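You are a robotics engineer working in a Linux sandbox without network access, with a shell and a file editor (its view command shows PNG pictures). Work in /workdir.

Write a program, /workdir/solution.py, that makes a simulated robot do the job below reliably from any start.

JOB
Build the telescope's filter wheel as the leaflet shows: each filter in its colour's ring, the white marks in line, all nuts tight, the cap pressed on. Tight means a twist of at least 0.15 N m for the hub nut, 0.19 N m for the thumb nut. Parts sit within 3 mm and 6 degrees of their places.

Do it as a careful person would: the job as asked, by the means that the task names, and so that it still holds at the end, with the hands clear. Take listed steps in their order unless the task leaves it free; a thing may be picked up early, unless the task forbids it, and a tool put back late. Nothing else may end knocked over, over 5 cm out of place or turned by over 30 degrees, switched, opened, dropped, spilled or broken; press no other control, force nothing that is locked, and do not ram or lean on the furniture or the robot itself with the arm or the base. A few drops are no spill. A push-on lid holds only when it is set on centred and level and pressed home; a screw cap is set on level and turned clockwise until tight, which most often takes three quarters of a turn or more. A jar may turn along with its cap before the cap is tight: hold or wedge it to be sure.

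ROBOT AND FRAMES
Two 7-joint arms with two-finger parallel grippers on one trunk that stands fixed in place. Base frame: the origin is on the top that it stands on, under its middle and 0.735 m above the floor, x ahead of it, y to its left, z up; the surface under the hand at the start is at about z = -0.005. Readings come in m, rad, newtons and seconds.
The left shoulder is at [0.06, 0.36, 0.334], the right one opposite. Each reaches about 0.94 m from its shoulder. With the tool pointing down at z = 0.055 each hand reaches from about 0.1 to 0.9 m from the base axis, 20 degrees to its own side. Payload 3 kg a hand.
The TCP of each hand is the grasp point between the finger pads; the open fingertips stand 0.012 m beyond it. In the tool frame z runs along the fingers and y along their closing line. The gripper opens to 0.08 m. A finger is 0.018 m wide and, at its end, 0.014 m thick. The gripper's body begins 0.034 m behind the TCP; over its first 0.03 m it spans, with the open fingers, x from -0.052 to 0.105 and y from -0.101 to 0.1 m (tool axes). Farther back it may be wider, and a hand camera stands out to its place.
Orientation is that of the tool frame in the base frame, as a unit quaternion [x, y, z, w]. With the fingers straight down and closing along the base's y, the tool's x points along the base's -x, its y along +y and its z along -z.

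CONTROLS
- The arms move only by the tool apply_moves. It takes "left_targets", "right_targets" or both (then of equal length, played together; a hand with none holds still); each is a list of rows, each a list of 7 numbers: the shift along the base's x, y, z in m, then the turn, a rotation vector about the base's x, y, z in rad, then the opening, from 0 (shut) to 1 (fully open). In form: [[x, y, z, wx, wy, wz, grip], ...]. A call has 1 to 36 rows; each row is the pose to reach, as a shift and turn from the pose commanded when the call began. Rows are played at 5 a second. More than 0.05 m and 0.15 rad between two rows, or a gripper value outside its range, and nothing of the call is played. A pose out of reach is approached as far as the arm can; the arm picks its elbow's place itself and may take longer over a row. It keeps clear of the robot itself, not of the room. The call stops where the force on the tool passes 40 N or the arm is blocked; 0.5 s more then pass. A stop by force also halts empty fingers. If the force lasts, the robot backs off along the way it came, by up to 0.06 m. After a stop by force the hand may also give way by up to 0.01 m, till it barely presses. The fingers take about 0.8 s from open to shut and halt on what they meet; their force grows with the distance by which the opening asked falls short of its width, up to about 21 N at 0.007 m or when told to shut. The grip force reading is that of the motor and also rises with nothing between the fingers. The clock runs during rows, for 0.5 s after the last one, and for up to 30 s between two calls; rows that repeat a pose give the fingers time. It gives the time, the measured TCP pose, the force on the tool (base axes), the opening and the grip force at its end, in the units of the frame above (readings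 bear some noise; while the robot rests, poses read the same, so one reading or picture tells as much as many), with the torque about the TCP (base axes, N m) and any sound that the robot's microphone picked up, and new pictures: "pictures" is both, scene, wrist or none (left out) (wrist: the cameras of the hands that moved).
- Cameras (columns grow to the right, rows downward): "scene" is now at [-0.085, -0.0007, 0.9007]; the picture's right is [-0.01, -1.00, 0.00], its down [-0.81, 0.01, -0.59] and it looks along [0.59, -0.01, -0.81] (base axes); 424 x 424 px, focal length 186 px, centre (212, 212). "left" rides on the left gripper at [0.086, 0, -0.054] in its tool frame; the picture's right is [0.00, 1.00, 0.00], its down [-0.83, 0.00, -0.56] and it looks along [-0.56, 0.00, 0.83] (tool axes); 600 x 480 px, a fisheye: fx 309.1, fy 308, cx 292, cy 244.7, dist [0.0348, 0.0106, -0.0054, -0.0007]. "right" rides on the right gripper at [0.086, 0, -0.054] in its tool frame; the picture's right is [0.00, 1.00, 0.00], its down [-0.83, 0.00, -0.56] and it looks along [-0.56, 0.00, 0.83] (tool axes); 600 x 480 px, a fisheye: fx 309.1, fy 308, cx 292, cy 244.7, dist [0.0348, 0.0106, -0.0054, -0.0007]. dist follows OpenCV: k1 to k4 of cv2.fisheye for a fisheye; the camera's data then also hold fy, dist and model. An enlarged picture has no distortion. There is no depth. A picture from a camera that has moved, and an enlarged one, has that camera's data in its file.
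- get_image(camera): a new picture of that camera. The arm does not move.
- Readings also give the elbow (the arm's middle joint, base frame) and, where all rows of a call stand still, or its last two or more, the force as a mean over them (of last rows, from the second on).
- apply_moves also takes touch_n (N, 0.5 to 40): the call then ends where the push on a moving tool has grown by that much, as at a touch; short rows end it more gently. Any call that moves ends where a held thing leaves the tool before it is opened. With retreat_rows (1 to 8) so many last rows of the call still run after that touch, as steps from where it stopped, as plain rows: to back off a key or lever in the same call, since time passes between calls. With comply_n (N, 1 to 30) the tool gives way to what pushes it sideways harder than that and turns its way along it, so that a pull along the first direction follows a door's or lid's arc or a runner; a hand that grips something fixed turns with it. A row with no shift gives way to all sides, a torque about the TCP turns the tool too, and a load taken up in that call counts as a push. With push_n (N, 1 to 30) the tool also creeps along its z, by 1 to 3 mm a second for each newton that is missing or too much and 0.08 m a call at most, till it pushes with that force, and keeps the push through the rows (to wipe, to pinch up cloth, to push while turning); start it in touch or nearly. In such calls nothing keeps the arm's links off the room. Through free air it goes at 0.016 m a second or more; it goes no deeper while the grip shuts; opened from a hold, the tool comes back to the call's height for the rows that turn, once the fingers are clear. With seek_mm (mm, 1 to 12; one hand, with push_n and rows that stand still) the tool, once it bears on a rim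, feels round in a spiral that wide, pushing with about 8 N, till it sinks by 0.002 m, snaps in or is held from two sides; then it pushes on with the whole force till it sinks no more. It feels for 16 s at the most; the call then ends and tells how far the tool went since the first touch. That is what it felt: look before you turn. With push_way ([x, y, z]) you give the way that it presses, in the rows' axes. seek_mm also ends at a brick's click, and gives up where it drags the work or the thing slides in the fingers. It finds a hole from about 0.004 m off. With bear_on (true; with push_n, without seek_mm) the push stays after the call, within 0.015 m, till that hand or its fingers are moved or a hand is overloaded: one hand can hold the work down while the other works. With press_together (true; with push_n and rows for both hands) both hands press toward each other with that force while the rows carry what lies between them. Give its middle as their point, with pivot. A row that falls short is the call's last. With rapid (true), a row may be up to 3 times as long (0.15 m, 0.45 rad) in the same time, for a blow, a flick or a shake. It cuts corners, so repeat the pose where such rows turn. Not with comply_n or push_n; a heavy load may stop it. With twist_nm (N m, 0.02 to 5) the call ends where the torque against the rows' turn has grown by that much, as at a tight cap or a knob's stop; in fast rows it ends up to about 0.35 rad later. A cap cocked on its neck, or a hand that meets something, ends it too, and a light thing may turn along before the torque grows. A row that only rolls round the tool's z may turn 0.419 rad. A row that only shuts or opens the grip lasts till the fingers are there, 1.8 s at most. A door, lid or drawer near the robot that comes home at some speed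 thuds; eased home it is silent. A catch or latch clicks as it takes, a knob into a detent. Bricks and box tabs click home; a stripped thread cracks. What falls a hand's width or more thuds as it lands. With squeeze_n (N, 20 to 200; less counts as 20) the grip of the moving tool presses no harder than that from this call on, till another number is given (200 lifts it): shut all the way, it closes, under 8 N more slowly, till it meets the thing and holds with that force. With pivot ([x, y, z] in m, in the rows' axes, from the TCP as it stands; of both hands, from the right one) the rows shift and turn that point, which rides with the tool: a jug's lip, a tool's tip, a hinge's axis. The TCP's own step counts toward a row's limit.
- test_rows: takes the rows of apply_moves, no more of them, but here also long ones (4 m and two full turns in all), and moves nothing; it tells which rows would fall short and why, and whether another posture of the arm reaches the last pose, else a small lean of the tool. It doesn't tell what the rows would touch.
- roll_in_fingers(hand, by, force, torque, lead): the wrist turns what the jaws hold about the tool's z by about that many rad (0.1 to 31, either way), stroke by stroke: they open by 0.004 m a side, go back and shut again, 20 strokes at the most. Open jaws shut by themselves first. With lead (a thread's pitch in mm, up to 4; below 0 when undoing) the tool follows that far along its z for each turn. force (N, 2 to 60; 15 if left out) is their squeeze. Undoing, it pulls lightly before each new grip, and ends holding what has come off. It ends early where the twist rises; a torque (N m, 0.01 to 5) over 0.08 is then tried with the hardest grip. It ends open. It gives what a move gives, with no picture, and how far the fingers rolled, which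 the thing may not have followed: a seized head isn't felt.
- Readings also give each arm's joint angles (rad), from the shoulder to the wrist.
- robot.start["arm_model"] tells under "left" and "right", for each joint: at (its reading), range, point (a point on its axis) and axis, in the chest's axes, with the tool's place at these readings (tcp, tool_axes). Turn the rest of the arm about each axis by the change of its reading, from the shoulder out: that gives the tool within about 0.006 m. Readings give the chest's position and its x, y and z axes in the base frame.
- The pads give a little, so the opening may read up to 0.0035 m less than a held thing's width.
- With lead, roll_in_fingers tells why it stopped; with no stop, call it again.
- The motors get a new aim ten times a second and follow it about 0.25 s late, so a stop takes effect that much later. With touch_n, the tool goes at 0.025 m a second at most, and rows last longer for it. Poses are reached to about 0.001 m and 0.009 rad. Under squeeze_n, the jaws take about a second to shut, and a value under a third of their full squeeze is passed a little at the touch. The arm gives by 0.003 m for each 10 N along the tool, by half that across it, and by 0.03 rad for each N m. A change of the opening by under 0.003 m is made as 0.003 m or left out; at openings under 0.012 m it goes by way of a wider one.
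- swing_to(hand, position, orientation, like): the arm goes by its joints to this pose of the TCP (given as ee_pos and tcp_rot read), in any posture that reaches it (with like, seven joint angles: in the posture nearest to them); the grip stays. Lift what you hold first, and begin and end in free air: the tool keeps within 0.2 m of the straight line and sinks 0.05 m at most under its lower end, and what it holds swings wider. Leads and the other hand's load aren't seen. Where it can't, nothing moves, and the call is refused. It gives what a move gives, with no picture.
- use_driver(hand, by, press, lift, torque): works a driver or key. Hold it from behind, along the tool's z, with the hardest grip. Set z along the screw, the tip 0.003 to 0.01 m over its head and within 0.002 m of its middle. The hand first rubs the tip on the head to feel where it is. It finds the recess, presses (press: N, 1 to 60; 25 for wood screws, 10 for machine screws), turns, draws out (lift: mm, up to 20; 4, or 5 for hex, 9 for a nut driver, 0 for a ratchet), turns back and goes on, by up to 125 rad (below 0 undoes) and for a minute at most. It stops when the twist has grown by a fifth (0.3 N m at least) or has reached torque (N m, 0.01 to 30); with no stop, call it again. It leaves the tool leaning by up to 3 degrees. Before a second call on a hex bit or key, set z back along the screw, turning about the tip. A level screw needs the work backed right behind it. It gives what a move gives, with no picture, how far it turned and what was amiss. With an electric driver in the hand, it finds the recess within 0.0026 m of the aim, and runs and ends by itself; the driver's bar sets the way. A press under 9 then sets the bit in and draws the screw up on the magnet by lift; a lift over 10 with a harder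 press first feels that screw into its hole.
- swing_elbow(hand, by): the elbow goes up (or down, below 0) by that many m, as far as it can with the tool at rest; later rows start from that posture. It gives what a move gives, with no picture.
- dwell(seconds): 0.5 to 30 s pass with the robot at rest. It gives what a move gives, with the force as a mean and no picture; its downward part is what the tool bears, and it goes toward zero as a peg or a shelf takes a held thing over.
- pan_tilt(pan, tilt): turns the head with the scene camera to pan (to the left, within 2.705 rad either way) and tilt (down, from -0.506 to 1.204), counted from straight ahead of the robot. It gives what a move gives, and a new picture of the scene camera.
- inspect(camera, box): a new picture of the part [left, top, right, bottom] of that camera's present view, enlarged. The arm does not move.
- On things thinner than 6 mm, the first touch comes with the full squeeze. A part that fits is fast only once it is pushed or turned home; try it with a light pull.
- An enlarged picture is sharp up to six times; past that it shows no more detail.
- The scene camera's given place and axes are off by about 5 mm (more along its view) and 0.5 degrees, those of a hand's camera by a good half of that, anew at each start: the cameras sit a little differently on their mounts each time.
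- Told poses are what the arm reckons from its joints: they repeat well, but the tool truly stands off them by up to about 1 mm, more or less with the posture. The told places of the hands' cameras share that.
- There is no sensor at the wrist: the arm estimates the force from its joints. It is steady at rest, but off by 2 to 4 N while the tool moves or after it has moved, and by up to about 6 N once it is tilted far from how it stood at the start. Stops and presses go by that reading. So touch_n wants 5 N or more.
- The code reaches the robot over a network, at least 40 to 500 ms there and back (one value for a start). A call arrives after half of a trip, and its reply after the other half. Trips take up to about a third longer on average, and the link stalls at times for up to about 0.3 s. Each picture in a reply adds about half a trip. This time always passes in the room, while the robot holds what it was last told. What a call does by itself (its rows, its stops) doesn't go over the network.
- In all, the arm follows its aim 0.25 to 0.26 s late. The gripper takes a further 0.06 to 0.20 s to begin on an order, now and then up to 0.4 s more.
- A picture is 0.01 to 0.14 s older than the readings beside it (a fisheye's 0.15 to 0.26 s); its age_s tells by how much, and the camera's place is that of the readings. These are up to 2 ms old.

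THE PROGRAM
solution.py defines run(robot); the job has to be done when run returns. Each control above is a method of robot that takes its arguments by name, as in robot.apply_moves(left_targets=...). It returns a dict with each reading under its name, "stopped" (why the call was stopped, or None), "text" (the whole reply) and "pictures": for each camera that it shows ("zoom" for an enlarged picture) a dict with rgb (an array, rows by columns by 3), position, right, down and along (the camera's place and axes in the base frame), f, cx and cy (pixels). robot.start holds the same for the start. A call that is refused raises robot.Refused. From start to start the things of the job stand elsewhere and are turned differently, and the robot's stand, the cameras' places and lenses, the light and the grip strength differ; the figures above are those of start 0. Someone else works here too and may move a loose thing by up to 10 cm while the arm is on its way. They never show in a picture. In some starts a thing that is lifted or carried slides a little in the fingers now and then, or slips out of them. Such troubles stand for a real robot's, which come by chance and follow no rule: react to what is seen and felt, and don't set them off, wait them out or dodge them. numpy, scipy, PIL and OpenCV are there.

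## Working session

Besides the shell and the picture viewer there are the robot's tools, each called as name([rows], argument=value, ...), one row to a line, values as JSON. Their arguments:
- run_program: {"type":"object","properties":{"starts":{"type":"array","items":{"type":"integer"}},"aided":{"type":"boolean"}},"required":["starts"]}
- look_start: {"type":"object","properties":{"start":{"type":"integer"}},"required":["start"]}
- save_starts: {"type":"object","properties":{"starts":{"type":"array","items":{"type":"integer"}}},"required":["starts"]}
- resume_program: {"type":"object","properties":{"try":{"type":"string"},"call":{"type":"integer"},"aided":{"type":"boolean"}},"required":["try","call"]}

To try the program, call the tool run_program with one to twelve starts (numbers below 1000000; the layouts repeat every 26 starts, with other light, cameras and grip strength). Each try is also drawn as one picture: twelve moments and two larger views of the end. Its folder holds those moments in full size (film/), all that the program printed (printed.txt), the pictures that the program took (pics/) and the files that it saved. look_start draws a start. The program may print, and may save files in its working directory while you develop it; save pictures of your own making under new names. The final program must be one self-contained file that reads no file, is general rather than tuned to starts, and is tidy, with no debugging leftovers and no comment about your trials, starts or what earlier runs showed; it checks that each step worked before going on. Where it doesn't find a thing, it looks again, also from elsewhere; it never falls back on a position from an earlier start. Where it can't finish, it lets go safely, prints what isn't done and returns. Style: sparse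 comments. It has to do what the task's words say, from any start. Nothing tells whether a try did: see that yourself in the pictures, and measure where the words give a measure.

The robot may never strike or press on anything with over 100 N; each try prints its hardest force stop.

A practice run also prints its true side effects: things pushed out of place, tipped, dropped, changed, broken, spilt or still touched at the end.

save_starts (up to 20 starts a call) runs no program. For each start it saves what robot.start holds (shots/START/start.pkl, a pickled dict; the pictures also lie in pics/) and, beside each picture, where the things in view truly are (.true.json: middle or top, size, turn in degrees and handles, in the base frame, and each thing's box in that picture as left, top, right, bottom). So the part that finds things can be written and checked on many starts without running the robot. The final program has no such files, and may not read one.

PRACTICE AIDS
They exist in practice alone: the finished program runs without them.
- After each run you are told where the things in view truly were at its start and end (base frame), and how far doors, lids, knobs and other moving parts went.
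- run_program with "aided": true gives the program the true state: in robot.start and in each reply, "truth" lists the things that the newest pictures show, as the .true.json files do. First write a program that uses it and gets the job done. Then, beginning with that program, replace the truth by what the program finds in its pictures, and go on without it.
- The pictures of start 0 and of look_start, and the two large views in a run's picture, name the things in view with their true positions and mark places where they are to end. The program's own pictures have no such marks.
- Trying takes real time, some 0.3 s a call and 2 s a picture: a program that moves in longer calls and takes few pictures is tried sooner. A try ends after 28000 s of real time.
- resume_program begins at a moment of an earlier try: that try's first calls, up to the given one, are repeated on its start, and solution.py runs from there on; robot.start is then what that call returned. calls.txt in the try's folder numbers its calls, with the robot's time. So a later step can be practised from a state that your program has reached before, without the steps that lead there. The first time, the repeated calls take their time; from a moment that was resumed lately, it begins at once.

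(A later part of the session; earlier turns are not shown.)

```bash
cd /workdir && cat src/60_finder.py
```

```text
# ---------------------------------------------------------------- finding the parts

# The quality of a match that shows a part: where it is expected, upright anywhere, and lying anyhow.
CONFIRMED, SEEN, SURE = 0.44, 0.52, 0.62


def middle_of(shape, pose):
    return carry(pose, 0.01 * UP), 1.15 * shape.radius + 0.018


class Finder:
    def __init__(self, bench):
        self.bench, self.leaflet_shots = bench, {}

    def view_pose(self, arm, point, yaw, tilt, distance):
        return hand_pose(point, yaw, tilt) @ frame(distance * np.array([0.45, 0, -0.893]) - arm.lens_in_tool[:3, 3])

    def screened(self, shot, part):
        """The shot with what may hide a part, which is not what that is seated on."""
        shot = copy.copy(shot)
        under = [other for other in self.bench.joined(part)
                 if other is part.base or other.pose[2, 3] < part.pose[2, 3] - 0.003]
        shot.screens = shot.screens + [(other.shape, other.pose) for other in self.bench.standing(but=part)
                                       if other not in under]
        return shot

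    def survey(self):
        for arm in self.bench.arms:
            arm.opening = 0.0
            arm.rise(0.33 - arm.aim[2, 3])
        for arm in self.bench.arms:
            self.look_at_leaflet(arm)
        if self.bench.leaflet is None:
            raise Setback("the leaflet's stand is not to be found")

    def look_at_leaflet(self, arm):
        """Finds the stand, which is in the arms' way; it also gives the camera's white and a first table height."""
        for x, y in ((0.57, 0.15), (0.52, 0.02), (0.57, 0.32)):
            self.bench.travel(arm, hand_pose((x, y * arm.outward, 0.34), 0, 0.85))
            shot = arm.shoot()
            pose, share = find_leaflet(shot, arm.table)
            if share > 0.7:
                paper = carry(pose, [on_sheet(across, up) for across in (-0.19, -0.075, 0.055, 0.192)
                                     for up in (0.06, 0.105, 0.145, 0.24)])
                arm.white = np.median(shot.colours(paper[None, shot.sees(paper)])[0], 0)
                arm.table = np.clip(pose[2, 3], TABLE_GUESS - 0.01, TABLE_GUESS + 0.01)
                self.bench.leaflet, self.leaflet_shots[arm] = pose, shot
                return

    def calibration_views(self, arm, part):
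        point = part.pose[:3, 3]
        views = [self.view_pose(arm, point, arm.bearing(point) - arm.outward * yaw, tilt, 0.19) for yaw, tilt in
                 ((-1.5, 0), (-1.5, 0.6), (0, 0.6), (0, -0.2), (1.5, 0), (1.5, 0.6), (3, 0.6), (3, -0.1))]
        return [view for view, cost in zip(views, self.bench.strain_now(arm, views)) if np.isfinite(cost)]

    def calibrate(self, arm):
        """Measures how the camera sits on the hand, and the table's height, on a part seen from all sides."""
        part = max((part for part in self.bench.parts if part.shape.folds),
                   key=lambda part: len(self.calibration_views(arm, part)) - arm.stretch(part.pose[:3, 3]))
        shots, places = [], []
        for view in self.calibration_views(arm, part):
            self.bench.travel(arm, view)
            shots.append(arm.shoot(*middle_of(part.shape, part.pose)))
            pose, quality = max((match(shots[-1], part.shape, shifted(part.pose, height * UP), 0.025)
                                 for height in np.linspace(-0.012, 0.012, 5)), key=lambda result: result[1])
            if quality < 0.45:
                self.lose(part)
            places.append(pose[:3, 3])
        slopes = np.vstack([np.hstack([np.eye(3), -shot.pose[:3, :3]]) for shot in shots])
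        rough = np.linalg.lstsq(slopes, np.concatenate(places), rcond=None)[0]
        for shot in shots:
            shot.mount = arm.mount @ frame(rough[3:])
        pose, share = fit(shots, part.shape, level(*rough[:3], yaw_of(pose)), LEVEL, 0.003, calibrate=True)
        if share < 0.65 or len(shots) < 4:
            self.lose(part)
        arm.mount, arm.table, part.pose = shots[0].mount, pose[2, 3], pose
        for other in self.bench.standing():
            other.pose[2, 3] = arm.table
        if arm in self.leaflet_shots:
            self.leaflet_shots[arm].mount = arm.mount
            self.bench.leaflet = fit([self.leaflet_shots[arm]], LEAFLET, self.bench.leaflet, LEVEL, 0.015)[0]

    def lose(self, part):
        self.bench.forget(part)
        raise Setback(f"the {part.name} is not where it was")

    def viewpoints(self, parts):
        for part in parts:
            if not part.known and part.pose[:3, 3].any():
                arm = self.bench.nearest_arm(part.pose[:3, 3])
                point = np.r_[part.pose[:2, 3], arm.table]
                for tilt in (0.45, 0.1):
                    yield arm, self.view_pose(arm, point, arm.bearing(point), tilt, 0.33)
        for stations in ([(0.57, 0.15, 0.33, 0.6), (0.7, 0.17, 0.27, 0.2)],
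                         [(0.68, 0.38, 0.28, 0.25), (0.45, 0.38, 0.33, 0.55)],
                         [(0.55, 0.0, 0.33, 0.7), (0.72, 0.02, 0.25, 0.0), (0.78, 0.25, 0.22, 0.0)]):
            for arm in sorted(self.bench.arms, key=lambda arm: abs(arm.aim[1, 3])):
                for x, y, z, tilt in stations:
                    yield arm, hand_pose((x, y * arm.outward, z), 0, tilt)

    def search(self, parts):
        """Looks from one place after another till all these parts are found."""
        for part in parts:
            if part.fell:
                places = [part.pose[:3, 3]] + [part.pose[:3, 3] + 0.19 * heading(yaw) for yaw in YAWS[::4]]
                any(self.examine(part, place) for place in places)
        for arm, view in self.viewpoints(parts):
            if not all(part.known for part in parts) and np.isfinite(self.bench.strain_now(arm, [view])[0]):
                arm.opening = 0.0
                self.bench.travel(arm, view)
                shot = arm.shoot()
                self.review(arm, shot)
                self.discover_large(arm, shot)
                self.discover_small(arm, shot, [part for part in parts if not part.shape.folds and not part.seated])
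        for part in parts:
            if part.fell and part.known:
                self.examine(part, part.pose[:3, 3])

    def views_round(self, arm, point):
        """Up to three views of a point, as far apart as the arm has room for."""
        views = np.array([self.view_pose(arm, point, yaw, tilt, 0.25) for yaw in YAWS[::2] for tilt in (0, 0.45, 0.85)])
        eyes = (views @ arm.lens_in_tool)[:, :3, 3]
        usable = self.bench.off_leaflet(np.linspace(point, eyes, 20)).min(0) > 0.002
        apart = np.where(usable & np.isfinite(self.bench.strain_now(arm, views)), 1 + norm((eyes - point)[:, :2]), 0)
        chosen = []
        while len(chosen) < 3 and apart.max() > 0.04:
            chosen.append(views[apart.argmax()])
            apart = np.minimum(apart, norm(eyes - eyes[apart.argmax()]))
        return sorted(chosen, key=arm.wrist_yaw)

    def guesses(self, part, place, span):
        """The poses in which a fallen part may lie within span of a place, with their quality; the best first."""
        bench, shape = self.bench, part.shape
        arm, shots = bench.nearest_arm(place), []
        for view in self.views_round(arm, place):
            arm.opening = 0.0
            bench.travel(arm, view)
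            shots.append(arm.shoot(place, span + shape.radius))
            shots[-1].screens = bench.things(but=part)
        if len(shots) < 2:
            return
        for pose, quality in match_fallen(shots, shape, part.colour, np.r_[place[:2], arm.table], span):
            agreement = np.mean([paint_share(shot, shape, pose) if shape.folds
                                 else colour_of(shot, shape, pose) == part.colour for shot in shots])
            if agreement > 0.6:
                yield pose, quality

    def examine(self, part, place):
        """Looks round a place for a fallen part, then closely at what is like it; tells whether it is there."""
        shape = part.shape
        for pose, quality in itertools.islice(distinct(shape, self.guesses(part, place * (1, 1, 0), 0.115), 0.02), 3):
            if quality > 0.4 and not shape.folds:
                pose, quality = next(self.guesses(part, carry(pose, shape.middle), 0.018), (pose, 0.0))
            if quality > SURE:
                self.bench.note(part, pose)
                part.fell = False
                return True
        return False

    def candidates(self, shot, shape, height, step, turns=(0.0,)):
        """Likely places of a shape in a wide picture that no known thing accounts for."""
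        along = shot.pose[:3, 2]
        centre = shot.eye + along * (height - shot.eye[2]) / along[2]
        for pose, score in itertools.islice(sweep([shot], shape, spun(frame(centre), turns), 0.3, step), 40):
            ray = np.linspace(pose[:3, 3], shot.eye, 60)
            if (score > 0.3 and shot.sees(carry(pose, shape.edges[:, :3])).mean() > 0.7
                    and self.bench.off_leaflet(ray).min() > 0.002
                    and off_parts(ray[0], self.bench.things()) > shape.radius / 2):
                yield pose, score

    def discover_large(self, arm, shot):
        for part in self.bench.parts:
            shape = part.shape
            if shape.folds and not part.known and (part is self.bench.top or not part.seated):
                turns = np.arange(0, TURN / shape.folds, 0.087)
                height = arm.table + part.seated * part.seat[2, 3]
                for rough, _ in itertools.islice(self.candidates(shot, shape, height, 0.003, turns), 2):
                    close = arm.shoot(*middle_of(shape, rough))
                    ways = [match(close, shape, way) for way in alike_poses(shape, rough)]
                    pose, quality = max(ways, key=lambda way: way[1] + paint_share(close, shape, way[0]))
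                    if quality > SEEN and paint_share(close, shape, pose) > 0.6:
                        self.bench.note(part, level(*pose[:2, 3], height, yaw_of(pose)))
                        break

    def discover_small(self, arm, shot, parts):
        shapes = {THUMB_NUT if part.is_nut else part.shape for part in parts if not part.known}
        places = [place for shape in shapes for place in self.candidates(shot, shape, arm.table, 0.0015)]
        tried = []
        for rough, _ in sorted(places, key=lambda place: -place[1]):
            missing = [part for part in parts if not part.known]
            if missing and all(norm(rough[:3, 3] - place) > 0.02 for place in tried):
                tried.append(rough[:3, 3])
                close = arm.shoot(*middle_of(CAP, rough))
                pose, quality, shape = max(((*match(close, shape, rough), shape) for shape in (FILTER, CAP, THUMB_NUT)),
                                           key=lambda guess: guess[1])
                colour = colour_of(close, shape, pose)
                for part in missing:
                    if quality > SEEN and part.colour == colour and shape is (THUMB_NUT if part.is_nut else part.shape):
                        self.bench.note(part, pose)
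                        break

    def review(self, arm, shot):
        """Forgets the loose parts that should show in a wide picture and are gone."""
        for part in self.bench.standing():
            ray = np.linspace(carry(part.pose, 0.008 * UP), shot.eye, 100)
            if (not part.seated and part.stands_on(arm.table) and unit(ray[-1] - ray[0])[2] > 0.55
                    and shot.sees(carry(part.pose, part.shape.edges[:, :3])).mean() > 0.9
                    and min(self.bench.off_leaflet(ray).min(),
                            off_parts(ray, self.bench.things(but=part)).min()) > 0.015
                    and match(shot, part.shape, part.pose)[1] < SEEN
                    and match(arm.shoot(*middle_of(part.shape, part.pose)), part.shape, part.pose)[1] < 0.48):
                self.bench.forget(part)

    def measure(self, arm, part):
        """Looks closely at a part from where the hand is and notes its pose."""
        shot = arm.shoot(*middle_of(part.shape, part.pose))
        view = self.screened(shot, part)
        if part.seated:
            pose, quality = match(view, part.shape, part.pose)
        elif part.stands_on(arm.table):
            pose, quality = match(view, part.shape, level(*part.pose[:2, 3], arm.table, yaw_of(part.pose)))
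        else:
            pose, quality = fit([view], part.shape, part.pose, NEARBY, 0.003)
            part.fell = quality < SEEN
        if quality < (CONFIRMED if norm((pose - part.pose)[:2, 3]) < 0.005 and not part.fell else SEEN):
            self.lose(part)
        self.bench.note(part, pose)
        return shot
```

```bash
cd /workdir && cat src/70_job.py
```

```text
# ---------------------------------------------------------------- the job

TIGHT_NM, THREAD_RAD, NUT_OPENING = 0.32, 6 * TURN, 0.033
SEAT_PLAY, ON_EDGE = 0.0018, 0.8


class Job:
    def __init__(self, robot):
        self.robot = robot
        self.bench = Bench(robot)
        self.finder = Finder(self.bench)

    # -- taking and leaving

    def approach(self, arm, part, grip):
        """Goes over a part and makes sure that it and its neighbours are still there."""
        before = part.pose
        self.bench.travel(arm, shifted(before @ grip, part.hover * UP))
        arm.open_to(part.shape.width + GRIP_PLAY)
        shot = self.finder.measure(arm, part)
        known = len(self.bench.standing())
        self.finder.review(arm, shot if part.shape.folds else arm.shoot())
        if norm(part.pose[:2, 3] - before[:2, 3]) > 0.005 or len(self.bench.standing()) < known:
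            raise Setback("something has been moved")

    def take(self, arm, part, grip):
        self.approach(arm, part, grip)
        tool = part.pose @ grip
        way_in = unit(UP - tool[2, 1] * tool[:3, 1])
        arm.move(shifted(tool, 0.03 * way_in), 0.015)
        if arm.move(tool, 0.005, touch_n=9) and arm.tool[2, 3] > tool[2, 3] + 0.003:
            raise Setback("the fingers met something")
        arm.open_to(0)
        arm.held, arm.hold, arm.heard = part, inverse(arm.tool) @ part.pose, ""
        arm.hold[1, 3] = 0
        arm.rise(0.012, 0.006)
        self.check_hold(arm)

    def return_to(self, part):
        """Grips a part that is already in its seat; gives the arm."""
        plan = self.bench.plan_carry(part, part.pose, part.pose, UPRIGHT if part.is_nut and not part.done else FETCHING)
        if not plan:
            raise Setback(f"the {part.name} is out of reach")
        arm, grip = plan
        self.bench.travel(arm, shifted(part.pose @ grip, 0.07 * UP))
        arm.open_to(part.shape.width + GRIP_PLAY)
        self.finder.measure(arm, self.bench.top)
        arm.move(shifted(part.pose @ grip, (0 if part.done else part.proud) * UP), 0.005, touch_n=9)
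        arm.open_to(0)
        return arm

    def check_grip(self, arm):
        part = arm.held
        if arm.gap < part.shape.width / 2:
            part.pose, arm.held = arm.tool @ arm.hold, None
            self.bench.forget(part, fell=True)
            raise Setback(f"the {part.name} is not in the fingers")

    def check_hold(self, arm):
        """Measures how the held part sits in the fingers; tells whether it has slid."""
        self.check_grip(arm)
        shape = arm.held.shape
        shot = arm.shoot(*middle_of(shape, arm.tool @ arm.hold))
        shot.screens = self.bench.things()
        expected = arm.tool @ arm.hold
        pose, share = fit([shot], shape, expected, LOOSE if shape.folds else NEARBY, 0.002)
        if share < 0.8:
            x, y, z = arm.tool[:3, :3].T
            slides = [(k * shift, k * turn) for k in (-2, -1, 1, 2)
                      for shift, turn in ((0.003 * x, 0 * x), (0.003 * z, 0 * x), (0 * x, 0.1 * y), (0 * x, 0.07 * UP))]
            pose, share = max([(pose, share + 0.05)] + [fit([shot], shape, nudged(expected, *slide), LOOSE, 0.005)
                                                        for slide in slides], key=lambda result: result[1])
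        arm.held.fell = share < 0.55
        if arm.held.fell:
            raise Setback(f"the {arm.held.name} sits badly in the fingers")
        arm.hold = inverse(arm.tool) @ pose
        return norm(pose[:3, 3] - expected[:3, 3]) > 0.001 or norm(turn_between(expected, pose)) > 0.03

    def best_placing(self, arm, goal):
        """The goal, turned if the held part is round so that the arm brings it there most easily."""
        goals = spun(goal, [0] if arm.held.shape.folds else YAWS)
        tools = goals @ inverse(arm.hold)
        costs = 0.3 * np.abs([arm.wrist_yaw(tool) - arm.wrist_yaw(arm.aim) for tool in tools])
        for lift in (0.002, arm.table + CARRY_HEIGHT - goal[2, 3]):
            costs += self.bench.strain(arm, shifted(tools, lift * UP), arm.gap + RELEASE_PLAY, self.bench.things())
        return goals[costs.argmin()] if np.isfinite(costs).any() else None

    def let_go(self, arm, rise=0.06):
        if arm.opening == 0:
            arm.open_to(arm.gap + RELEASE_PLAY + 0.001)
        arm.held = None
        arm.move(shifted(arm.tool, rise * UP), 0.012)

    def set_down(self, arm, spots):
        part = arm.held
        lie = part.shape.overturned if arm.hold[2, 2] > 0 else np.eye(4)
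        lift = max(0.001 - carry(lie @ inverse(arm.hold), hand_points(arm.gap)[0])[:, 2].min(), 0) * UP
        placings = (self.best_placing(arm, shifted(spot @ lie, lift)) for spot in spots)
        spot = next((shifted(pose, -lift) for pose in placings if pose is not None), None)
        if spot is None:
            raise Setback(f"there is no room to set the {part.name} down")
        self.bench.travel(arm, shifted(spot, CARRY_HEIGHT * UP) @ inverse(arm.hold))
        arm.move(shifted(spot, 0.012 * UP) @ inverse(arm.hold), 0.005, touch_n=9)
        with contextlib.suppress(Setback):
            self.check_hold(arm)
        if arm.held is None:
            raise Setback(f"the {part.name} has slipped out")
        arm.feel_down(spot @ inverse(arm.hold))
        part.pose = spot
        self.let_go(arm)

    def hand_over(self, giver):
        """Passes an overturned part to the other hand, which takes it from the right side; gives that arm."""
        bench, part = self.bench, giver.held
        taker = next(arm for arm in bench.arms if arm is not giver)
        closing = inverse(giver.hold)[:3, 1]
        grips = [grip_on(part.shape, np.arctan2(closing[1], closing[0]) + side, 0) for side in (0, np.pi)]
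        meetings = [(pose @ inverse(giver.hold), pose @ grip) for x in (0.56, 0.64, 0.72) for grip in grips
                    for pose in spun(frame((x, 0, 0.19), (giver.outward * TURN / 4, 0, 0)), YAWS)]
        offers, takes = np.swapaxes([pair for pair in meetings if min(tool[2, 0] for tool in pair) > 0.5], 0, 1)
        costs = bench.strain_now(giver, offers) + bench.strain_now(taker, takes)
        if np.isinf(costs).all():
            raise Setback(f"there is no room to turn the {part.name} over")
        offer, take = offers[costs.argmin()], takes[costs.argmin()]
        bench.travel(giver, offer)
        self.check_grip(giver)
        taker.opening = part.shape.width + GRIP_PLAY
        bench.go(taker, take @ frame(-0.12 * UP))
        taker.move(take @ frame(-0.03 * UP), 0.015)
        taker.move(take, 0.004, touch_n=9)
        taker.open_to(0)
        if taker.gap > part.shape.width / 2:
            giver.open_to(part.shape.width + GRIP_PLAY)
            giver.held, taker.held, taker.hold = None, part, inverse(take) @ offer @ giver.hold
        for arm in (giver, taker):
            arm.move(arm.aim @ frame(-0.13 * UP), 0.012)
        return giver if giver.held else taker

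    def topple(self, part):
        """Pushes a part that stands on edge by its upper rim, so that it falls flat."""
        bench, axis = self.bench, part.pose[:3, 2]
        way = np.arctan2(axis[1], axis[0]) + np.pi * (axis[2] > -0.35)
        rim = max(carry(part.pose, part.shape.all_edges[:, :3]), key=lambda point: point[2])
        path = [rim + ahead * heading(way) + (FINGERTIP - 0.005) * UP for ahead in np.linspace(-0.032, 0.012, 5)]
        pushes = [(arm, [hand_pose(point, way + yaw) for point in path]) for arm in bench.arms for yaw in YAWS[::6]]
        costs = [bench.strain(arm, tools, 0, bench.things(but=part)).sum() for arm, tools in pushes]
        if np.isinf(costs).all():
            raise Setback(f"there is no room to tip the {part.name} over")
        arm, tools = pushes[np.argmin(costs)]
        arm.opening = 0.0
        bench.travel(arm, shifted(tools[0], 0.02 * UP))
        arm.move(tools[0], 0.005, touch_n=9)
        arm.move(tools[-1], 0.003, touch_n=9)
        self.let_go(arm)

    def stand_up(self, part):
        """Puts a part that lies on its side or its head back on its foot."""
        for _ in range(3):
            plan = lean_of(part.pose) > 2.2 and self.bench.plan_carry(part, part.pose, part.pose, OVERTURNED)
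            if plan:
                self.take(plan[0], part, plan[1])
                arm = self.hand_over(plan[0])
                self.set_down(arm, self.bench.free_spots(part, arm.tool, arm.table))
            else:
                self.bench.forget(part, fell=True)
                self.topple(part)
            self.finder.search([part])
            if not part.known:
                break
            if lean_of(part.pose) < ON_EDGE:
                return
        raise Setback(f"the {part.name} does not stand yet")

    def bring_within_reach(self, part, kinds):
        """The arm and grip that take the part to its seat; it is first moved on the table if need be."""
        bench = self.bench
        for _ in range(4):
            goal = shifted(part.goal, part.proud * UP)
            plan = bench.plan_carry(part, part.pose, goal, kinds)
            if plan:
                return plan
            fitters = [arm for arm in bench.arms if bench.plan_carry(part, goal, goal, kinds, [arm])]
            fetch = bench.plan_carry(part, part.pose, part.pose, FETCHING)
            if not (fetch and fitters):
                bench.cramped = True
                continue
            arm, grip = fetch
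            spots = [spot for spot in bench.free_spots(part, part.pose, arm.table)
                     if 0.4 < arm.stretch(spot[:3, 3]) < 0.78 and bench.off_leaflet(spot[:3, 3]) > 0.09
                     and min(other.stretch(spot[:3, 3]) for other in fitters) < 0.76]
            self.take(arm, part, grip)
            self.set_down(arm, (spot for spot in spots if bench.plan_carry(part, spot, goal, kinds)))
        raise Setback(f"the {part.name} is out of reach")

    def pick_out_hub_nut(self, part):
        """The nuts differ only in height, which is felt with the fingertips."""
        while not part.felt:
            others = [nut for nut in self.bench.standing(but=part) if nut.is_nut and not nut.felt]
            nearest = min([part, *others], key=lambda nut: self.bench.stretch(nut.pose[:3, 3]))
            part.pose, nearest.pose = nearest.pose, part.pose
            arm, grip = self.bring_within_reach(part, UPRIGHT)
            self.approach(arm, part, grip)
            on_table = shifted(part.pose @ grip, -part.shape.tips * UP)
            touches = []
            for opening, height in ((part.shape.width + GRIP_PLAY, 0.0), (0.0, 0.011)):
                arm.open_to(opening)
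                arm.move(shifted(on_table, 0.018 * UP), 0.012)
                arm.move(shifted(on_table, (height - 0.004) * UP), 0.0012, touch_n=8)
                touches.append(arm.tool[2, 3])
                arm.move(shifted(on_table, 0.022 * UP), 0.01)
            height = touches[1] - touches[0]
            if not 0.0095 < height < 0.0145:
                raise Setback("the nut's height could not be felt")
            if height < 0.012:
                part.felt = True
            elif others:
                part.pose, others[0].pose, others[0].felt = others[0].pose, part.pose, True
            else:
                for nut in self.bench.parts:
                    nut.felt = False
                raise Setback("no nut is as low as the hub nut")

    # -- fitting

    def look_at_stack(self, arm, hover):
        """Measures what is built up, from near a pose where the held part hides little of it."""
        top = self.bench.top
        views = [hover]
        if arm.held.shape.folds:
            views += [shifted(hover, aside * heading(yaw) + 0.03 * UP) for aside in (0.1, 0.15) for yaw in YAWS[::2]]
        showing = [self.finder.screened(arm.camera(view), top).sees(carry(top.pose, top.shape.edges[:, :3])).mean()
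                   for view in views]
        self.bench.travel(arm, views[np.argmax(showing * np.isfinite(self.bench.strain_now(arm, views)))])
        self.check_grip(arm)
        self.finder.measure(arm, top)

    def insert(self, arm, part):
        goal = self.best_placing(arm, shifted(part.goal, part.proud * UP))
        if goal is None:
            raise Setback(f"the {part.name} can't be fitted as it is held")
        rest = inverse(part.goal) @ goal

        def tool_at(height):
            return shifted(part.goal @ rest, height * UP) @ inverse(arm.hold)

        high, low = arm.table + CARRY_HEIGHT - goal[2, 3], part.entry - part.proud + 0.005
        self.look_at_stack(arm, tool_at(high))
        self.check_hold(arm)
        arm.play(arm.glide(arm.tool, tool_at(high), 0.02) + arm.glide(tool_at(high), tool_at(low), 0.012))
        for attempt in range(3):
            if attempt:
                arm.move(tool_at(low), 0.004)
            if self.check_hold(arm):
                arm.move(tool_at(low), 0.003)
                self.check_hold(arm)
            off_axis = norm(arm.hold[:2, 3]) > 0.002 or lean_of(arm.hold) < np.pi - 0.05
            strain = self.bench.strain(arm, [tool_at(0.003)], arm.gap + RELEASE_PLAY, self.bench.things())
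            if part.is_nut and off_axis or np.isinf(strain[0]):
                raise Setback(f"the {part.name} has slid in the fingers")
            arm.move(tool_at(low - 0.003), 0.001)
            height = arm.feel_down(tool_at(0))
            if height > SEAT_PLAY:
                arm.wiggle(tool_at(height))
                height = arm.feel_down(tool_at(0))
            if height < SEAT_PLAY:
                break
        for options in ({"seek_mm": 3}, {}):
            self.check_grip(arm)
            if arm.tool[2, 3] > tool_at(SEAT_PLAY)[2, 3]:
                arm.press(11, **options)
        if arm.tool[2, 3] > tool_at(SEAT_PLAY)[2, 3]:
            raise Setback(f"the {part.name} does not go into its seat")
        part.pose, part.seated, part.turned, arm.held = part.goal, True, 0.0, None

    def draw_near(self, part):
        """Slides what is built up toward the arms, as little as brings the part's seat within easy reach."""
        bench = self.bench
        handle = [other for other in bench.parts if other.done and not other.seat[:2, 3].any()][-1]
        arm = self.return_to(handle)
        loose = [(other.shape, other.pose) for other in bench.standing() if not other.seated]
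        outline = carry(bench.housing.pose, HOUSING.edges[:, :3] * (1, 1, 0))

        def change(move):
            return nudged(handle.pose, move[:3], move[3] * UP) @ inverse(handle.pose)

        def cost(move):
            excess = bench.stretch((change(move) @ part.goal)[:3, 3]) - part.reach + 0.015
            return 5 * max(excess, 0) + norm(move * (1, 1, 1, 0.1))

        def room(points):
            return min(off_parts(points, loose).min(), bench.off_leaflet(points).min() - 0.05, 0.01)

        def clear(move):
            changes = np.array([change(share * move) for share in np.linspace(0.2, 1, 5)])
            return (room([carry(step, outline) for step in changes]) >= room(outline)
                    and arm.postures(changes @ arm.tool)[0].all())

        turns = np.linspace(-1.2, 1.2, 21) if handle is bench.cover else [0.0]
        moves = [np.r_[length * heading(yaw), turn]
                 for length in np.arange(0, 0.13, 0.01) for yaw in YAWS for turn in turns]
        best = change(next(filter(clear, sorted(moves, key=cost)), np.zeros(4)))
        arm.move(best @ arm.tool, 0.004)
        bench.note(handle, best @ handle.pose)
        self.let_go(arm, 0.08)
        self.finder.measure(arm, bench.top)

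    def stroke_round(self, arm, part, axis):
        """The longest run of yaws, clockwise, through which the hand can turn round a nut."""
        yaws = arm.middle_yaw(axis) + 0.14 * np.arange(18, -19, -1)
        yaws = yaws[np.isfinite(self.bench.strain(arm, [hand_pose(axis, yaw) for yaw in yaws],
                                                  NUT_OPENING, self.bench.things(but=part)))]
        stroke = max(np.split(yaws, np.flatnonzero(np.diff(yaws) < -0.2) + 1), key=len)
        if len(stroke) < 4:
            raise Setback(f"there is no room to turn the {part.name}")
        return stroke

    def screw_down(self, arm, part):
        """Turns a nut on stroke by stroke, bearing down so that the housing can't turn along."""
        start = np.r_[arm.tool[:2, 3], (part.goal @ grip_on(part.shape, 0, 0))[2, 3] + part.proud]
        stroke = self.stroke_round(arm, part, start - part.proud * UP)
        arm.open_to(NUT_OPENING)
        if not stroke[-1] - 0.14 < arm.wrist_yaw(arm.tool) < stroke[0] + 0.14:
            self.bench.travel(arm, hand_pose(start, np.median(stroke)))
        stroke = stroke[max(0, len(stroke) - 20) // 2:][:20]
        firm = 0.0
        while firm < 4:
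            if part.turned > THREAD_RAD + 4 * TURN:
                part.turned = THREAD_RAD
                raise Setback(f"the {part.name} does not get tight")
            place = start - part.proud * min(part.turned / THREAD_RAD, 1) * UP
            arm.move(hand_pose(place, stroke[0]))
            arm.open_to(0)
            before = arm.wrist_yaw(arm.tool)
            stopped = arm.play([hand_pose(place, yaw) for yaw in stroke[1:]], push_n=10, twist_nm=TIGHT_NM)
            part.turned += before - arm.wrist_yaw(arm.tool)
            # Short of the thread's end, a stop is most often only noise in the torque reading.
            firm += stopped * (1 if part.turned > THREAD_RAD else 0.35)
            arm.open_to(NUT_OPENING)

    def press_home(self, arm):
        for force in (28, 30):
            arm.press(force, rows=14)
            if "snap" in arm.heard:
                return
        raise Setback("the dust cap does not snap on")

    def sits(self, arm, part):
        shot = arm.shoot(*middle_of(part.shape, part.goal))
        pose, quality = match(self.finder.screened(shot, part), part.shape, part.goal)
        if quality < SEEN or not part.at_goal(pose) or abs(self.bench.housing.pose[2, 3] - arm.table) > 0.0025:
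            return False
        part.pose = pose
        return True

    def view_stack(self):
        """Goes over what is built up, to see it from another side than before; gives the arm."""
        point = carry(self.bench.top.pose, 0.11 * UP)
        arm = self.bench.nearest_arm(point)
        views = [hand_pose(point, arm.wrist_yaw(arm.aim) + yaw, tilt) for tilt in (0, 0.3) for yaw in YAWS[2:-2]]
        costs = self.bench.strain_now(arm, views) + [3 * (view[2, 0] > 0) + 3 * max(view[:3, 1] @ arm.aim[:3, 1], 0.4)
                                                     for view in views]
        self.bench.travel(arm, views[costs.argmin()])
        return arm

    def check_seats(self, arm, parts):
        """Looks, if need be from several sides, whether parts sit where they belong."""
        for look in range(3):
            if look:
                arm = self.view_stack()
            self.finder.measure(arm, parts[0] if parts[0].shape is COVER else parts[0].base)
            parts = [part for part in parts if not self.sits(arm, part)]
            if not parts:
                return
        parts[0].seated = parts[0].done = False
        self.bench.forget(parts[0], fell=True)
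        raise Setback(f"the {parts[0].name} is not in its seat")

    def fit_part(self, part):
        if lean_of(part.pose) > ON_EDGE:
            self.stand_up(part)
        part.seated |= part.at_goal(part.pose)
        if self.bench.stretch(part.goal[:3, 3]) > part.reach and (part.seated or part.stands_on(self.bench.table)):
            self.draw_near(part)
        if part.seated:
            arm = self.return_to(part)
        else:
            if part.shape is HUB_NUT:
                self.pick_out_hub_nut(part)
            arm, grip = self.bring_within_reach(part, UPRIGHT if part.is_nut else FITTING)
            if part.shape is COVER:
                self.check_seats(self.view_stack(), self.bench.joined(part.base)[1:])
            self.take(arm, part, grip)
            self.insert(arm, part)
        if part.is_nut:
            self.screw_down(arm, part)
        elif part.shape is CAP:
            self.press_home(arm)
        self.let_go(arm, 0.1 if part.shape.folds else 0.07)
        self.check_seats(arm, [part])
        part.done = True
        self.bench.relax()

    # -- the whole

    def clear_hands(self):
        for arm in self.bench.arms:
            if arm.held:
                with contextlib.suppress(Setback):
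                    self.check_grip(arm)
            if arm.held:
                self.finder.search([self.bench.top])
                self.set_down(arm, self.bench.free_spots(arm.held, arm.tool @ arm.hold, arm.table))
            elif arm.aim[2, 3] < arm.table + CARRY_HEIGHT:
                self.let_go(arm)

    def locate(self, needed, wanted=()):
        """Finds the needed parts; those that are only wanted are looked for just once."""
        sought = needed + [part for part in wanted if not part.missed and part not in needed]
        self.finder.search(sought)
        for part in sought:
            part.missed += not part.known
        for part in needed:
            if part.missed:
                raise (DeadEnd if part.missed > 1 else Setback)(f"the {part.name} is not to be found")

    def prepare(self, arm):
        self.locate([part for part in self.bench.parts if part.shape.folds])
        self.finder.calibrate(arm)

    def fit_up_to(self, last):
        """Fits a part, and first any earlier one that has left its seat."""
        parts = self.bench.parts
        for part in parts[:parts.index(last) + 1]:
            if not part.done:
                self.locate([part.base, part], parts)
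                self.fit_part(part)

    def persist(self, step, *arguments):
        for _ in range(10):
            try:
                self.clear_hands()
                return step(*arguments)
            except (Setback, self.robot.Refused) as setback:
                print(f"Trying again: {setback}.")
        raise DeadEnd("a step failed too often")

    def build(self):
        self.persist(self.finder.survey)
        for arm in self.bench.arms:
            self.persist(self.prepare, arm)
        for part in self.bench.parts:
            self.persist(self.fit_up_to, part)

    def finish(self):
        with contextlib.suppress(Setback):
            self.clear_hands()
        for arm in self.bench.arms:
            with contextlib.suppress(Setback):
                self.bench.park(arm)


def run(robot):
    job = Job(robot)
    try:
        job.build()
    except (DeadEnd, robot.Refused) as reason:
        print(f"Giving up: {reason}.")
    job.finish()
    left_over = [part.name for part in job.bench.parts if not part.done]
    print(f"Not done: {', '.join(left_over)}." if left_over else "The filter wheel is built.")
```

```bash
cd /workdir && cat src/40_arm.py src/50_bench.py
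```

```text
# ---------------------------------------------------------------- arms

def hand_pose(position, yaw, tilt=0.0):
    """Fingers down and the camera toward the robot, turned by yaw; tilt raises the camera's side."""
    return level(*position, yaw) @ frame(turn=(0, np.pi + tilt, 0))


def block(low, high, step):
    return np.array(list(itertools.product(
        *(np.linspace(a, b, 2 + int(abs(b - a) / step)) for a, b in zip(low, high)))))


FULL_GAP, FINGERTIP, PAD_HALF = 0.08, 0.012, 0.009
CREEP_PER_NEWTON, TABLE_GUESS = 0.00047, -0.005
FINGER = np.vstack([block((-PAD_HALF, 0, -0.008), (PAD_HALF, 0.014, FINGERTIP), 0.012),
                    block((-0.01, 0.028, -0.034), (0.01, 0.028, -0.018), 0.015)])
PALM = np.vstack([block((-0.02, -0.098, -0.034), (0.02, 0.098, -0.034), 0.012)[::2],
                  block((-0.025, -0.098, -0.09), (0.025, 0.098, -0.06), 0.1),
                  block((0.065, -0.012, -0.075), (0.1, 0.012, -0.04), 0.02),
                  block((-0.048, -0.03, -0.08), (-0.035, 0.03, -0.048), 0.04)])


def hand_points(opening):
    """Points on the hand in the tool's frame, and how much room each one needs."""
    finger = FINGER + (0, opening / 2, 0)
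    return np.vstack([finger, finger * (1, -1, 1), PALM]), np.repeat([0, 0.008], [2 * len(FINGER), len(PALM)])


class Arm:
    def __init__(self, robot, side):
        self.robot, self.side = robot, side
        start = robot.start
        model = start["arm_model"][side]
        chest, rest = frame(start["chest position"]), frame(model["tcp"])
        chest[:3, :3], rest[:3, :3] = np.transpose(start["chest axes"]), np.transpose(model["tool_axes"])
        self.rest_tool, self.rest_joints = chest @ rest, np.array(model["at"])
        self.pivots, self.axes = carry(chest, model["point"]), unit(model["axis"] @ chest[:3, :3].T)
        self.limits = np.transpose(model["range"]) + [[0.12], [-0.12]]
        self.limits[0, 3] = 0.6
        self.shoulder = self.pivots[0]
        self.outward = np.sign(self.shoulder[1])
        self.heard = ""
        self.read(start)
        self.aim, self.opening, self.still = self.tool, FULL_GAP, False
        self.mount, self.lens, self.white = np.eye(4), start["pictures"][side], np.ones(3)
        self.lens_in_tool = inverse(self.tool) @ Shot(self.lens, self.mount, self.tool, self.gap).told
        self.held = self.hold = None
        self.table, self.berth = TABLE_GUESS, 0.0

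    def read(self, reply):
        position, turn, self.gap, self.elbow, self.joints = (
            np.array(reply[f"{self.side}_{name}"])
            for name in ("ee_pos", "tcp_rot", "finger_gap", "elbow", "joint angles"))
        self.tool = frame(position, Rotation.from_quat(turn).as_rotvec())
        self.heard += " ".join(line for line in reply["text"].splitlines() if line.startswith("heard"))
        self.still = False
        return reply

    # -- geometry

    def bearing(self, point):
        return np.arctan2(point[1] - self.shoulder[1], point[0] - self.shoulder[0])

    def stretch(self, point):
        return norm(np.asarray(point)[..., :2] - self.shoulder[:2])

    def middle_yaw(self, point):
        return self.bearing(point) + self.outward * self.limits[:, 6].mean()

    def wrist_yaw(self, pose):
        """The hand's yaw, counted on without a jump over the whole range of the wrist."""
        middle = self.middle_yaw(pose[:3, 3])
        return middle + wrap(np.arctan2(-pose[0, 1], pose[1, 1]) - middle)

    def chain(self, joints):
        """Tool poses, joint points and joint axes for rows of joint angles."""
        link = np.tile(np.eye(4), (len(joints), 1, 1))
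        pivots, axes = [], []
        for pivot, axis, angle in zip(self.pivots, self.axes, (joints - self.rest_joints).T):
            pivots.append(link[:, :3, :3] @ pivot + link[:, :3, 3])
            axes.append(link[:, :3, :3] @ axis)
            step = np.tile(np.eye(4), (len(joints), 1, 1))
            step[:, :3, :3] = Rotation.from_rotvec(angle[:, None] * axis).as_matrix()
            step[:, :3, 3] = pivot - step[:, :3, :3] @ pivot
            link = link @ step
        return link @ self.rest_tool, np.stack(pivots, 1), np.stack(axes, 1)

    def postures(self, poses):
        """For each pose: whether the arm reaches it with its elbow on top, and with which angles."""
        poses = np.asarray(poses)
        joints = np.tile([0, 0.5, 0, 1.7, 0, 1.0, 0], (len(poses), 1))
        bearings = self.bearing(poses[:, :3, 3].T)
        joints[:, 0] = -self.outward * bearings
        joints[:, 6] = self.outward * ([self.wrist_yaw(pose) for pose in poses] - bearings)
        for _ in range(16):
            tools, pivots, axes = self.chain(joints)
            turns = Rotation.from_matrix(poses[:, :3, :3] @ tools[:, :3, :3].swapaxes(1, 2)).as_rotvec()
            miss = np.hstack([poses[:, :3, 3] - tools[:, :3, 3], 0.3 * turns])
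            slopes = np.dstack([np.cross(axes, tools[:, None, :3, 3] - pivots), 0.3 * axes])
            slopes[:, 2] = 0
            step = np.linalg.solve(slopes @ slopes.swapaxes(1, 2) + 1e-4 * np.eye(7), slopes @ miss[..., None])[..., 0]
            joints = np.clip(joints + step / np.maximum(1, norm(step) / 0.7)[:, None], *self.limits)
        return norm(miss) < 0.0005, joints

    def bulk(self, joints):
        """Balls that cover wrist, forearm and elbow: their middles for each posture, and their radii."""
        tools, pivots, axes = self.chain(joints)
        wrist, elbow = pivots[:, 5], pivots[:, 3]
        forearm = axes[:, 4] * np.sign(((elbow - wrist) * axes[:, 4]).sum(1))[:, None]
        # The straighter the wrist, the less is known about how the arm will roll its forearm.
        doubt = np.clip(0.08 / (np.abs(joints[:, 5:6]) + 0.01) - 0.15, 0, 1)
        hinges = [np.cos(roll) * axes[:, 5] + np.sin(roll) * np.cross(forearm, axes[:, 5])
                  for roll in (-doubt, 0 * doubt, doubt)]
        balls = [(tools[:, :3, 3] - back * tools[:, :3, 2], 0.05) for back in (0.11, 0.16, 0.21, 0.25)]
        balls += [(wrist + back * forearm + aside * hinge, 0.035 if back else 0.052)
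                  for hinge in hinges for aside in (-0.075, 0, 0.075) for back in (0, 0.06, 0.11, 0.16)]
        balls += [(wrist + back * forearm, 0.064) for back in (0.2, 0.26, 0.32)]
        balls += [(elbow + aside * axes[:, 3], 0.062) for aside in (-0.06, 0, 0.06)]
        middles, radii = zip(*balls)
        return np.stack(middles, 1), np.array(radii) + self.berth

    # -- moves

    def glide(self, start, end, step=0.045):
        """Poses on the straight way from start to end, turning the way that the wrist allows."""
        first, last = self.wrist_yaw(start), self.wrist_yaw(end)
        upright = level(0, 0, 0, -first) @ start
        upright[:3, 3] = 0
        lean = turn_between(upright, level(0, 0, 0, -last) @ end)
        shift = end[:3, 3] - start[:3, 3]
        count = 1 + int(max(norm(shift) / step, (abs(last - first) + norm(lean)) / 0.14))
        return [level(*start[:3, 3] + k * shift, first + k * (last - first)) @ frame(turn=k * lean) @ upright
                for k in np.arange(1, count + 1) / count]

    def play(self, poses, **options):
        """Moves through the poses and tells whether that was stopped.

        Rows count from the commanded pose, which is never told: aim is kept as an estimate of it.
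        """
        for first in range(0, len(poses), 20):
            batch = poses[first:first + 20]
            rows = [[*pose[:3, 3] - self.aim[:3, 3], *turn_between(self.aim, pose), self.opening / FULL_GAP]
                    for pose in batch]
            reply = self.read(self.robot.apply_moves(**{f"{self.side}_targets": np.round(rows, 6).tolist()}, **options))
            shift, turn = self.tool[:3, 3] - batch[-1][:3, 3], turn_between(batch[-1], self.tool)
            if "push_n" in options and not reply["stopped"]:
                self.aim = shifted(batch[-1], (shift[2] - CREEP_PER_NEWTON * options["push_n"]) * UP)
            elif reply["stopped"] or norm(shift) > 0.002 or norm(turn) > 0.03:
                self.aim = self.tool
            else:
                share = 0.4 if norm(rows[-1][:3]) > 0.01 else 0.0
                self.aim = nudged(batch[-1], share * shift, share * turn)
            if "leant on" in reply["text"]:
                self.berth = 0.012
                raise Setback("the arm touched something")
            if reply["stopped"]:
                return True
        return False

    def move(self, pose, step=0.03, **options):
        start = shifted(self.aim, (self.tool - self.aim)[2, 3] * UP)
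        return self.play(self.glide(start, pose, step), **options)

    def wiggle(self, pose):
        """Works a part that has caught on a rim at this pose to and fro, sinking slowly, till it slips on."""
        along, across = (heading(self.wrist_yaw(pose) + yaw) for yaw in (0, TURN / 4))
        way = [shifted(pose, height * UP - 0.002 * np.cos(0.7 * k) * along + 0.0012 * np.sin(0.43 * k) * across)
               for k, height in enumerate(np.linspace(0.001, -0.0025, 39))]
        self.play(way + [shifted(pose, -0.0025 * UP)])

    def rise(self, height, step=0.02, **options):
        return self.move(shifted(self.aim, height * UP), step, **options)

    def feel_down(self, pose):
        """Goes to the pose and on till something is touched; gives how far above the pose that was."""
        self.move(shifted(pose, -0.004 * UP), 0.003, touch_n=7)
        return self.tool[2, 3] - pose[2, 3]

    def press(self, force, rows=8, **options):
        self.play([self.aim] * rows, push_n=force, push_way=[0, 0, -1], **options)

    def open_to(self, opening):
        self.opening = min(float(opening), FULL_GAP)
        self.read(self.robot.apply_moves(**{f"{self.side}_targets": [[0.0] * 6 + [self.opening / FULL_GAP]]}))

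    def raise_elbow(self, slack):
        """Brings the arm back to the posture for which room is checked, in steps that hardly move the tool."""
        reached, joints = self.postures([self.aim])
        change = np.abs(joints[0] - self.joints).max()
        if reached[0] and change < 1.6 and norm(self.chain(joints)[1][0, 3] - self.elbow) > slack:
            position, orientation = self.aim[:3, 3].tolist(), Rotation.from_matrix(self.aim[:3, :3]).as_quat().tolist()
            with contextlib.suppress(self.robot.Refused):
                for like in np.linspace(self.joints, joints[0], 2 + int(change / 0.4))[1:].tolist():
                    self.read(self.robot.swing_to(hand=self.side, position=position, orientation=orientation, like=like))

    def settle(self):
        if not self.still:
            self.read(self.robot.dwell(seconds=0.5))
        self.still = True

    # -- pictures

    def camera(self, tool):
        camera = Camera(self.lens, tool @ self.lens_in_tool, self.mount, tool, self.gap)
        camera.screens = [(self.held.shape, tool @ self.hold)] if self.held else []
        return camera

    def shoot(self, point=None, radius=None):
        """A picture of the hand's camera, enlarged to the given radius round a point if that fits."""
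        self.settle()
        camera = self.camera(self.tool)
        half = np.inf if point is None else self.lens["f"] * np.arctan(radius / norm(point - camera.eye))
        if half < 190:
            size = np.array(self.lens["rgb"].shape[1::-1])
            middle = np.clip(camera.project(point), half, size - half)
            box = [int(edge) for edge in (*middle - half, *middle + half)]
            picture = self.robot.inspect(camera=self.side, box=box)["pictures"]["zoom"]
        else:
            picture = self.robot.get_image(camera=self.side)["pictures"][self.side]
        shot = Shot(picture, self.mount, self.tool, self.gap)
        shot.screens, shot.white = camera.screens, self.white
        return shot


# ---------------------------------------------------------------- the bench: what is where, and room to move

class Part:
    """A part, where it was last seen, and its seat on the part that carries it.

    entry: the height over the seat at which it can first touch; proud: at which it comes to rest.
    reach: how far from a shoulder it is still easily fitted.
    """

    def __init__(self, name, shape, colour=None, base=None, seat=(0, 0, 0), entry=0.0, proud=0.0):
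        self.name, self.shape, self.colour = name, shape, colour
        self.base, self.seat, self.entry, self.proud = base, frame(seat), entry, proud
        self.is_nut, self.hover = shape in (HUB_NUT, THUMB_NUT), 0.1 if shape.folds else 0.075
        self.reach = 0.785 if self.is_nut or shape.folds else 0.83
        self.pose, self.missed, self.turned = np.eye(4), 0, 0.0
        self.known = self.felt = self.fell = False
        self.seated = self.done = base is None

    @property
    def goal(self):
        return self.base.pose @ self.seat

    def at_goal(self, pose):
        error = inverse(self.goal) @ pose
        return norm(error[:3, 3]) < 0.002 and max(lean_of(error), abs(yaw_of(error)) * bool(self.shape.folds)) < 0.08

    def stands_on(self, table):
        return abs(self.pose[2, 3] - table) < 0.004 and lean_of(self.pose) < 0.06


CARRY_HEIGHT = 0.068
YAWS = np.arange(24) * TURN / 24
GRIP_PLAY, RELEASE_PLAY = 0.012, 0.005

# Grips as (tilt against the part's axis, how far the pads stop short of it), the best first.
UPRIGHT = [(0.0, 0.0)]
FITTING = UPRIGHT + [(0.15, 0.0), (0.3, 0.0)]
FETCHING = FITTING + [(0.45, 0.0), (0.6, 0.0), (0.75, 0.0), (0.85, 0.0), (0.65, 0.004), (0.7, 0.007)]
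OVERTURNED = [(np.pi + tilt, 0.0) for tilt in (0.0, 0.25, 0.5)]


def grip_on(shape, yaw, tilt, short=0.0):
    """The tool's pose in the frame of a part that it grips with the ends of its pads."""
    corner = PAD_HALF * (abs(np.cos(tilt)) + abs(np.sin(tilt)))
    height = max(shape.tips - 0.6 * short, 0.0012) + corner if np.cos(tilt) > 0 else shape.height - 0.002 - corner
    return hand_pose(height * UP + short * heading(yaw), yaw, tilt) @ frame((0, 0, PAD_HALF - FINGERTIP))


class Bench:
    def __init__(self, robot):
        self.arms = [Arm(robot, side) for side in ("left", "right")]
        self.leaflet, self.cramped = None, False
        self.housing = housing = Part("housing", HOUSING)
        self.wheel = wheel = Part("wheel", WHEEL, None, housing, WHEEL_SEAT * UP, SPINDLE_TOP - WHEEL_SEAT)
        self.cover = cover = Part("cover", COVER, None, housing, COVER_SEAT * UP, STUD_TOP - COVER_SEAT)
        self.parts = [
            housing, wheel, Part("hub nut", HUB_NUT, "yellow", wheel, HUB_TOP * UP, 0.011, 0.006),
            *(Part(f"{colour} filter", FILTER, colour, wheel, ring, 0.006) for colour, ring in zip(COLOURS, RINGS)),
            cover,
            *(Part(f"thumb nut {k + 1}", THUMB_NUT, "yellow", cover, (*stud, PLATE_TOP), 0.014, 0.006)
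              for k, stud in enumerate(STUDS)),
            Part("dust cap", CAP, "yellow", cover, (*TUBE, CAP_SEAT), TUBE_TOP - CAP_SEAT, 0.002)]

    @property
    def table(self):
        return min(arm.table for arm in self.arms)

    def nearest_arm(self, point):
        return min(self.arms, key=lambda arm: arm.stretch(point))

    def stretch(self, point):
        return self.nearest_arm(point).stretch(point)

    def standing(self, but=None):
        held = [arm.held for arm in self.arms]
        return [part for part in self.parts if part.known and part is not but and part not in held]

    @property
    def top(self):
        """The uppermost large part of what is built up, by which all of that is seen."""
        return [part for part in self.parts if part.seated and part.shape.folds][-1]

    def joined(self, part):
        return [other for other in self.parts if other.seated] if part.seated else [part]

    def note(self, part, pose):
        change = pose @ inverse(part.pose)
        for other in self.joined(part):
            other.pose, other.known, other.missed = change @ other.pose, True, 0

    def forget(self, part, fell=False):
        part.fell |= fell
        for other in self.joined(part):
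            other.known, other.felt = False, other.felt and other.fell

    def relax(self):
        """Goes back to the usual margins round the arms."""
        self.cramped = False
        for arm in self.arms:
            arm.berth = 0.0

    def off_leaflet(self, points):
        if self.leaflet is None:
            return np.ones(np.shape(points)[:-1])
        x, y, z = np.moveaxis(carry(inverse(self.leaflet), points), -1, 0)
        profile = np.max([x, 0.866 * x + 0.5 * z - 0.004, z - SHEET_CORNERS[2][2], -STAND_DEPTH - x], 0)
        return np.hypot(np.maximum(profile, 0), np.maximum(np.abs(y) - SHEET_HALF, 0))

    def things(self, but=None):
        return [(part.shape, part.pose) for part in self.standing(but)]

    def strain(self, arm, tools, opening, things, load=None):
        """How awkward each pose is for the arm; endless where it is out of reach or hits something."""
        reached, joints = arm.postures(tools)
        reached &= np.array(tools)[:, 1, 3] * arm.outward > -0.25
        local, needs = hand_points(opening)
        points = np.array([carry(tool, local) for tool in tools])
        room = np.min([off_parts(points, things), 6 * (points[..., 2] - self.table),
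                       self.off_leaflet(points) - 0.012], 0)
        middles, radii = arm.bulk(joints)
        clear = np.min([off_parts(middles - radii[:, None] * UP, things), middles[..., 2] - self.table - 0.025,
                        self.off_leaflet(middles) - (-0.001 if self.cramped else 0.008)], 0)
        room = np.minimum((room - needs).min(1), (clear - radii).min(1) / 3)
        if load is not None:
            room = np.minimum(room, self.off_leaflet([carry(tool, load) for tool in tools]).min(1))
        cost = (np.maximum(0.01 - room, 0) / 0.004 + 2 * np.maximum(1.2 - joints[:, 3], 0)
                + 0.05 * (joints[:, 6] - arm.limits[:, 6].mean()) ** 2)
        return np.where(reached & (room > 0.002), cost, np.inf)

    def strain_now(self, arm, tools):
        load = carry(arm.hold, arm.held.shape.edges[::4, :3]) if arm.held else None
        return self.strain(arm, tools, max(arm.gap, arm.opening), self.things(), load)

    def routes(self, arm, goal):
        """Ways to a pose over all parts: low ones first, straight or turning the hand on the way."""
        hang = 0.018
        if arm.held:
            hang = arm.aim[2, 3] - carry(arm.aim @ arm.hold, [0 * UP, arm.held.shape.height * UP])[:, 2].min()
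        for extra in (0, 0.04, 0.09, 0.16, 0.25):
            start, end = (shifted(pose, max(0, arm.table + CARRY_HEIGHT + hang + extra - pose[2, 3]) * UP)
                          for pose in (arm.aim, goal))
            yield [start, end]
            halfway = (start[:3, 3] + end[:3, 3]) / 2
            middles = [np.r_[(arm.shoulder + stretch * heading(arm.bearing(halfway) + swing))[:2], halfway[2]]
                       for stretch in (0.48, 0.6, 0.72) for swing in (-0.4, 0, 0.4)]
            for middle in sorted(middles, key=lambda middle: norm(middle - halfway)):
                yield [start, *(shifted(pose, middle - pose[:3, 3]) for pose in (start, end)), end]

    def go(self, arm, goal):
        for route in self.routes(arm, goal):
            across = [pose for leg in zip(route, route[1:]) for pose in arm.glide(*leg, 0.04)]
            if np.isfinite(self.strain_now(arm, across)).all():
                if arm.play(arm.glide(arm.aim, route[0], 0.03) + across + arm.glide(route[-1], goal, 0.03)):
                    raise Setback("the arm was stopped on its way")
                if goal[2, 3] > arm.table + CARRY_HEIGHT:
                    middles, radii = arm.bulk(arm.joints[None])
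                    arm.raise_elbow(0.01 if (self.off_leaflet(middles) - radii).min() < 0.1 else 0.06)
                return
        raise Setback("there is no clear way")

    def park(self, arm):
        pose = hand_pose((0.52, 0.47 * arm.outward, 0.33), 0, 0.35)
        if norm(arm.aim[:3, 3] - pose[:3, 3]) > 0.02:
            self.go(arm, pose)

    def travel(self, arm, goal):
        for other in self.arms:
            if other is not arm:
                self.park(other)
        self.go(arm, goal)

    def grip_costs(self, arm, part, pose, grips, play):
        """The strain of each grip round a part, where the hand can also hover over it; a hidden view adds to it."""
        tools, others = pose @ grips, self.things(but=part)
        costs = self.strain(arm, tools, part.shape.width + play, others + [(part.shape, pose)])
        if np.isfinite(costs).any():
            hovering = shifted(tools, (arm.table + part.hover - pose[2, 3]) * UP)
            costs[np.isinf(self.strain(arm, hovering, part.shape.width + play, []))] = np.inf
            sight = np.linspace(carry(pose, part.shape.middle), (hovering @ arm.lens_in_tool)[:, :3, 3], 40)
            costs += 0.8 * (off_parts(sight[4:20], others).min(0) < 0)
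        return costs

    def plan_carry(self, part, start, end, kinds, arms=None):
        """The arm and grip that take a part most easily from one pose to another, or None."""
        least, plan = np.inf, None
        for rank, kind in enumerate(kinds):
            grips = np.array([grip_on(part.shape, yaw, *kind) for yaw in YAWS])
            for arm in (arms or self.arms) if rank < least else []:
                costs = rank + self.grip_costs(arm, part, start, grips, GRIP_PLAY)
                if np.isfinite(costs).any():
                    leaving = self.grip_costs(arm, part, end, grips, RELEASE_PLAY)
                    costs += 2 * (leaving if part.shape.folds else leaving.min())
                if costs.min() < least:
                    least, plan = costs.min(), (arm, grips[costs.argmin()])
        return plan

    def free_spots(self, part, near, table):
        """Poses on the table with room all round for a part, the nearest first."""
        spots = np.array(list(itertools.product(np.arange(0.3, 0.82, 0.02), np.arange(-0.46, 0.48, 0.02), [table])))
        room = np.minimum(off_parts(spots, self.things(but=part)), self.off_leaflet(spots) - 0.03)
        spots = spots[room > part.shape.radius + (0.012 if part.shape.folds else 0.025)]
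        return [level(*spot, yaw_of(near)) for spot in spots[np.argsort(norm(spots - near[:3, 3]))]]
```

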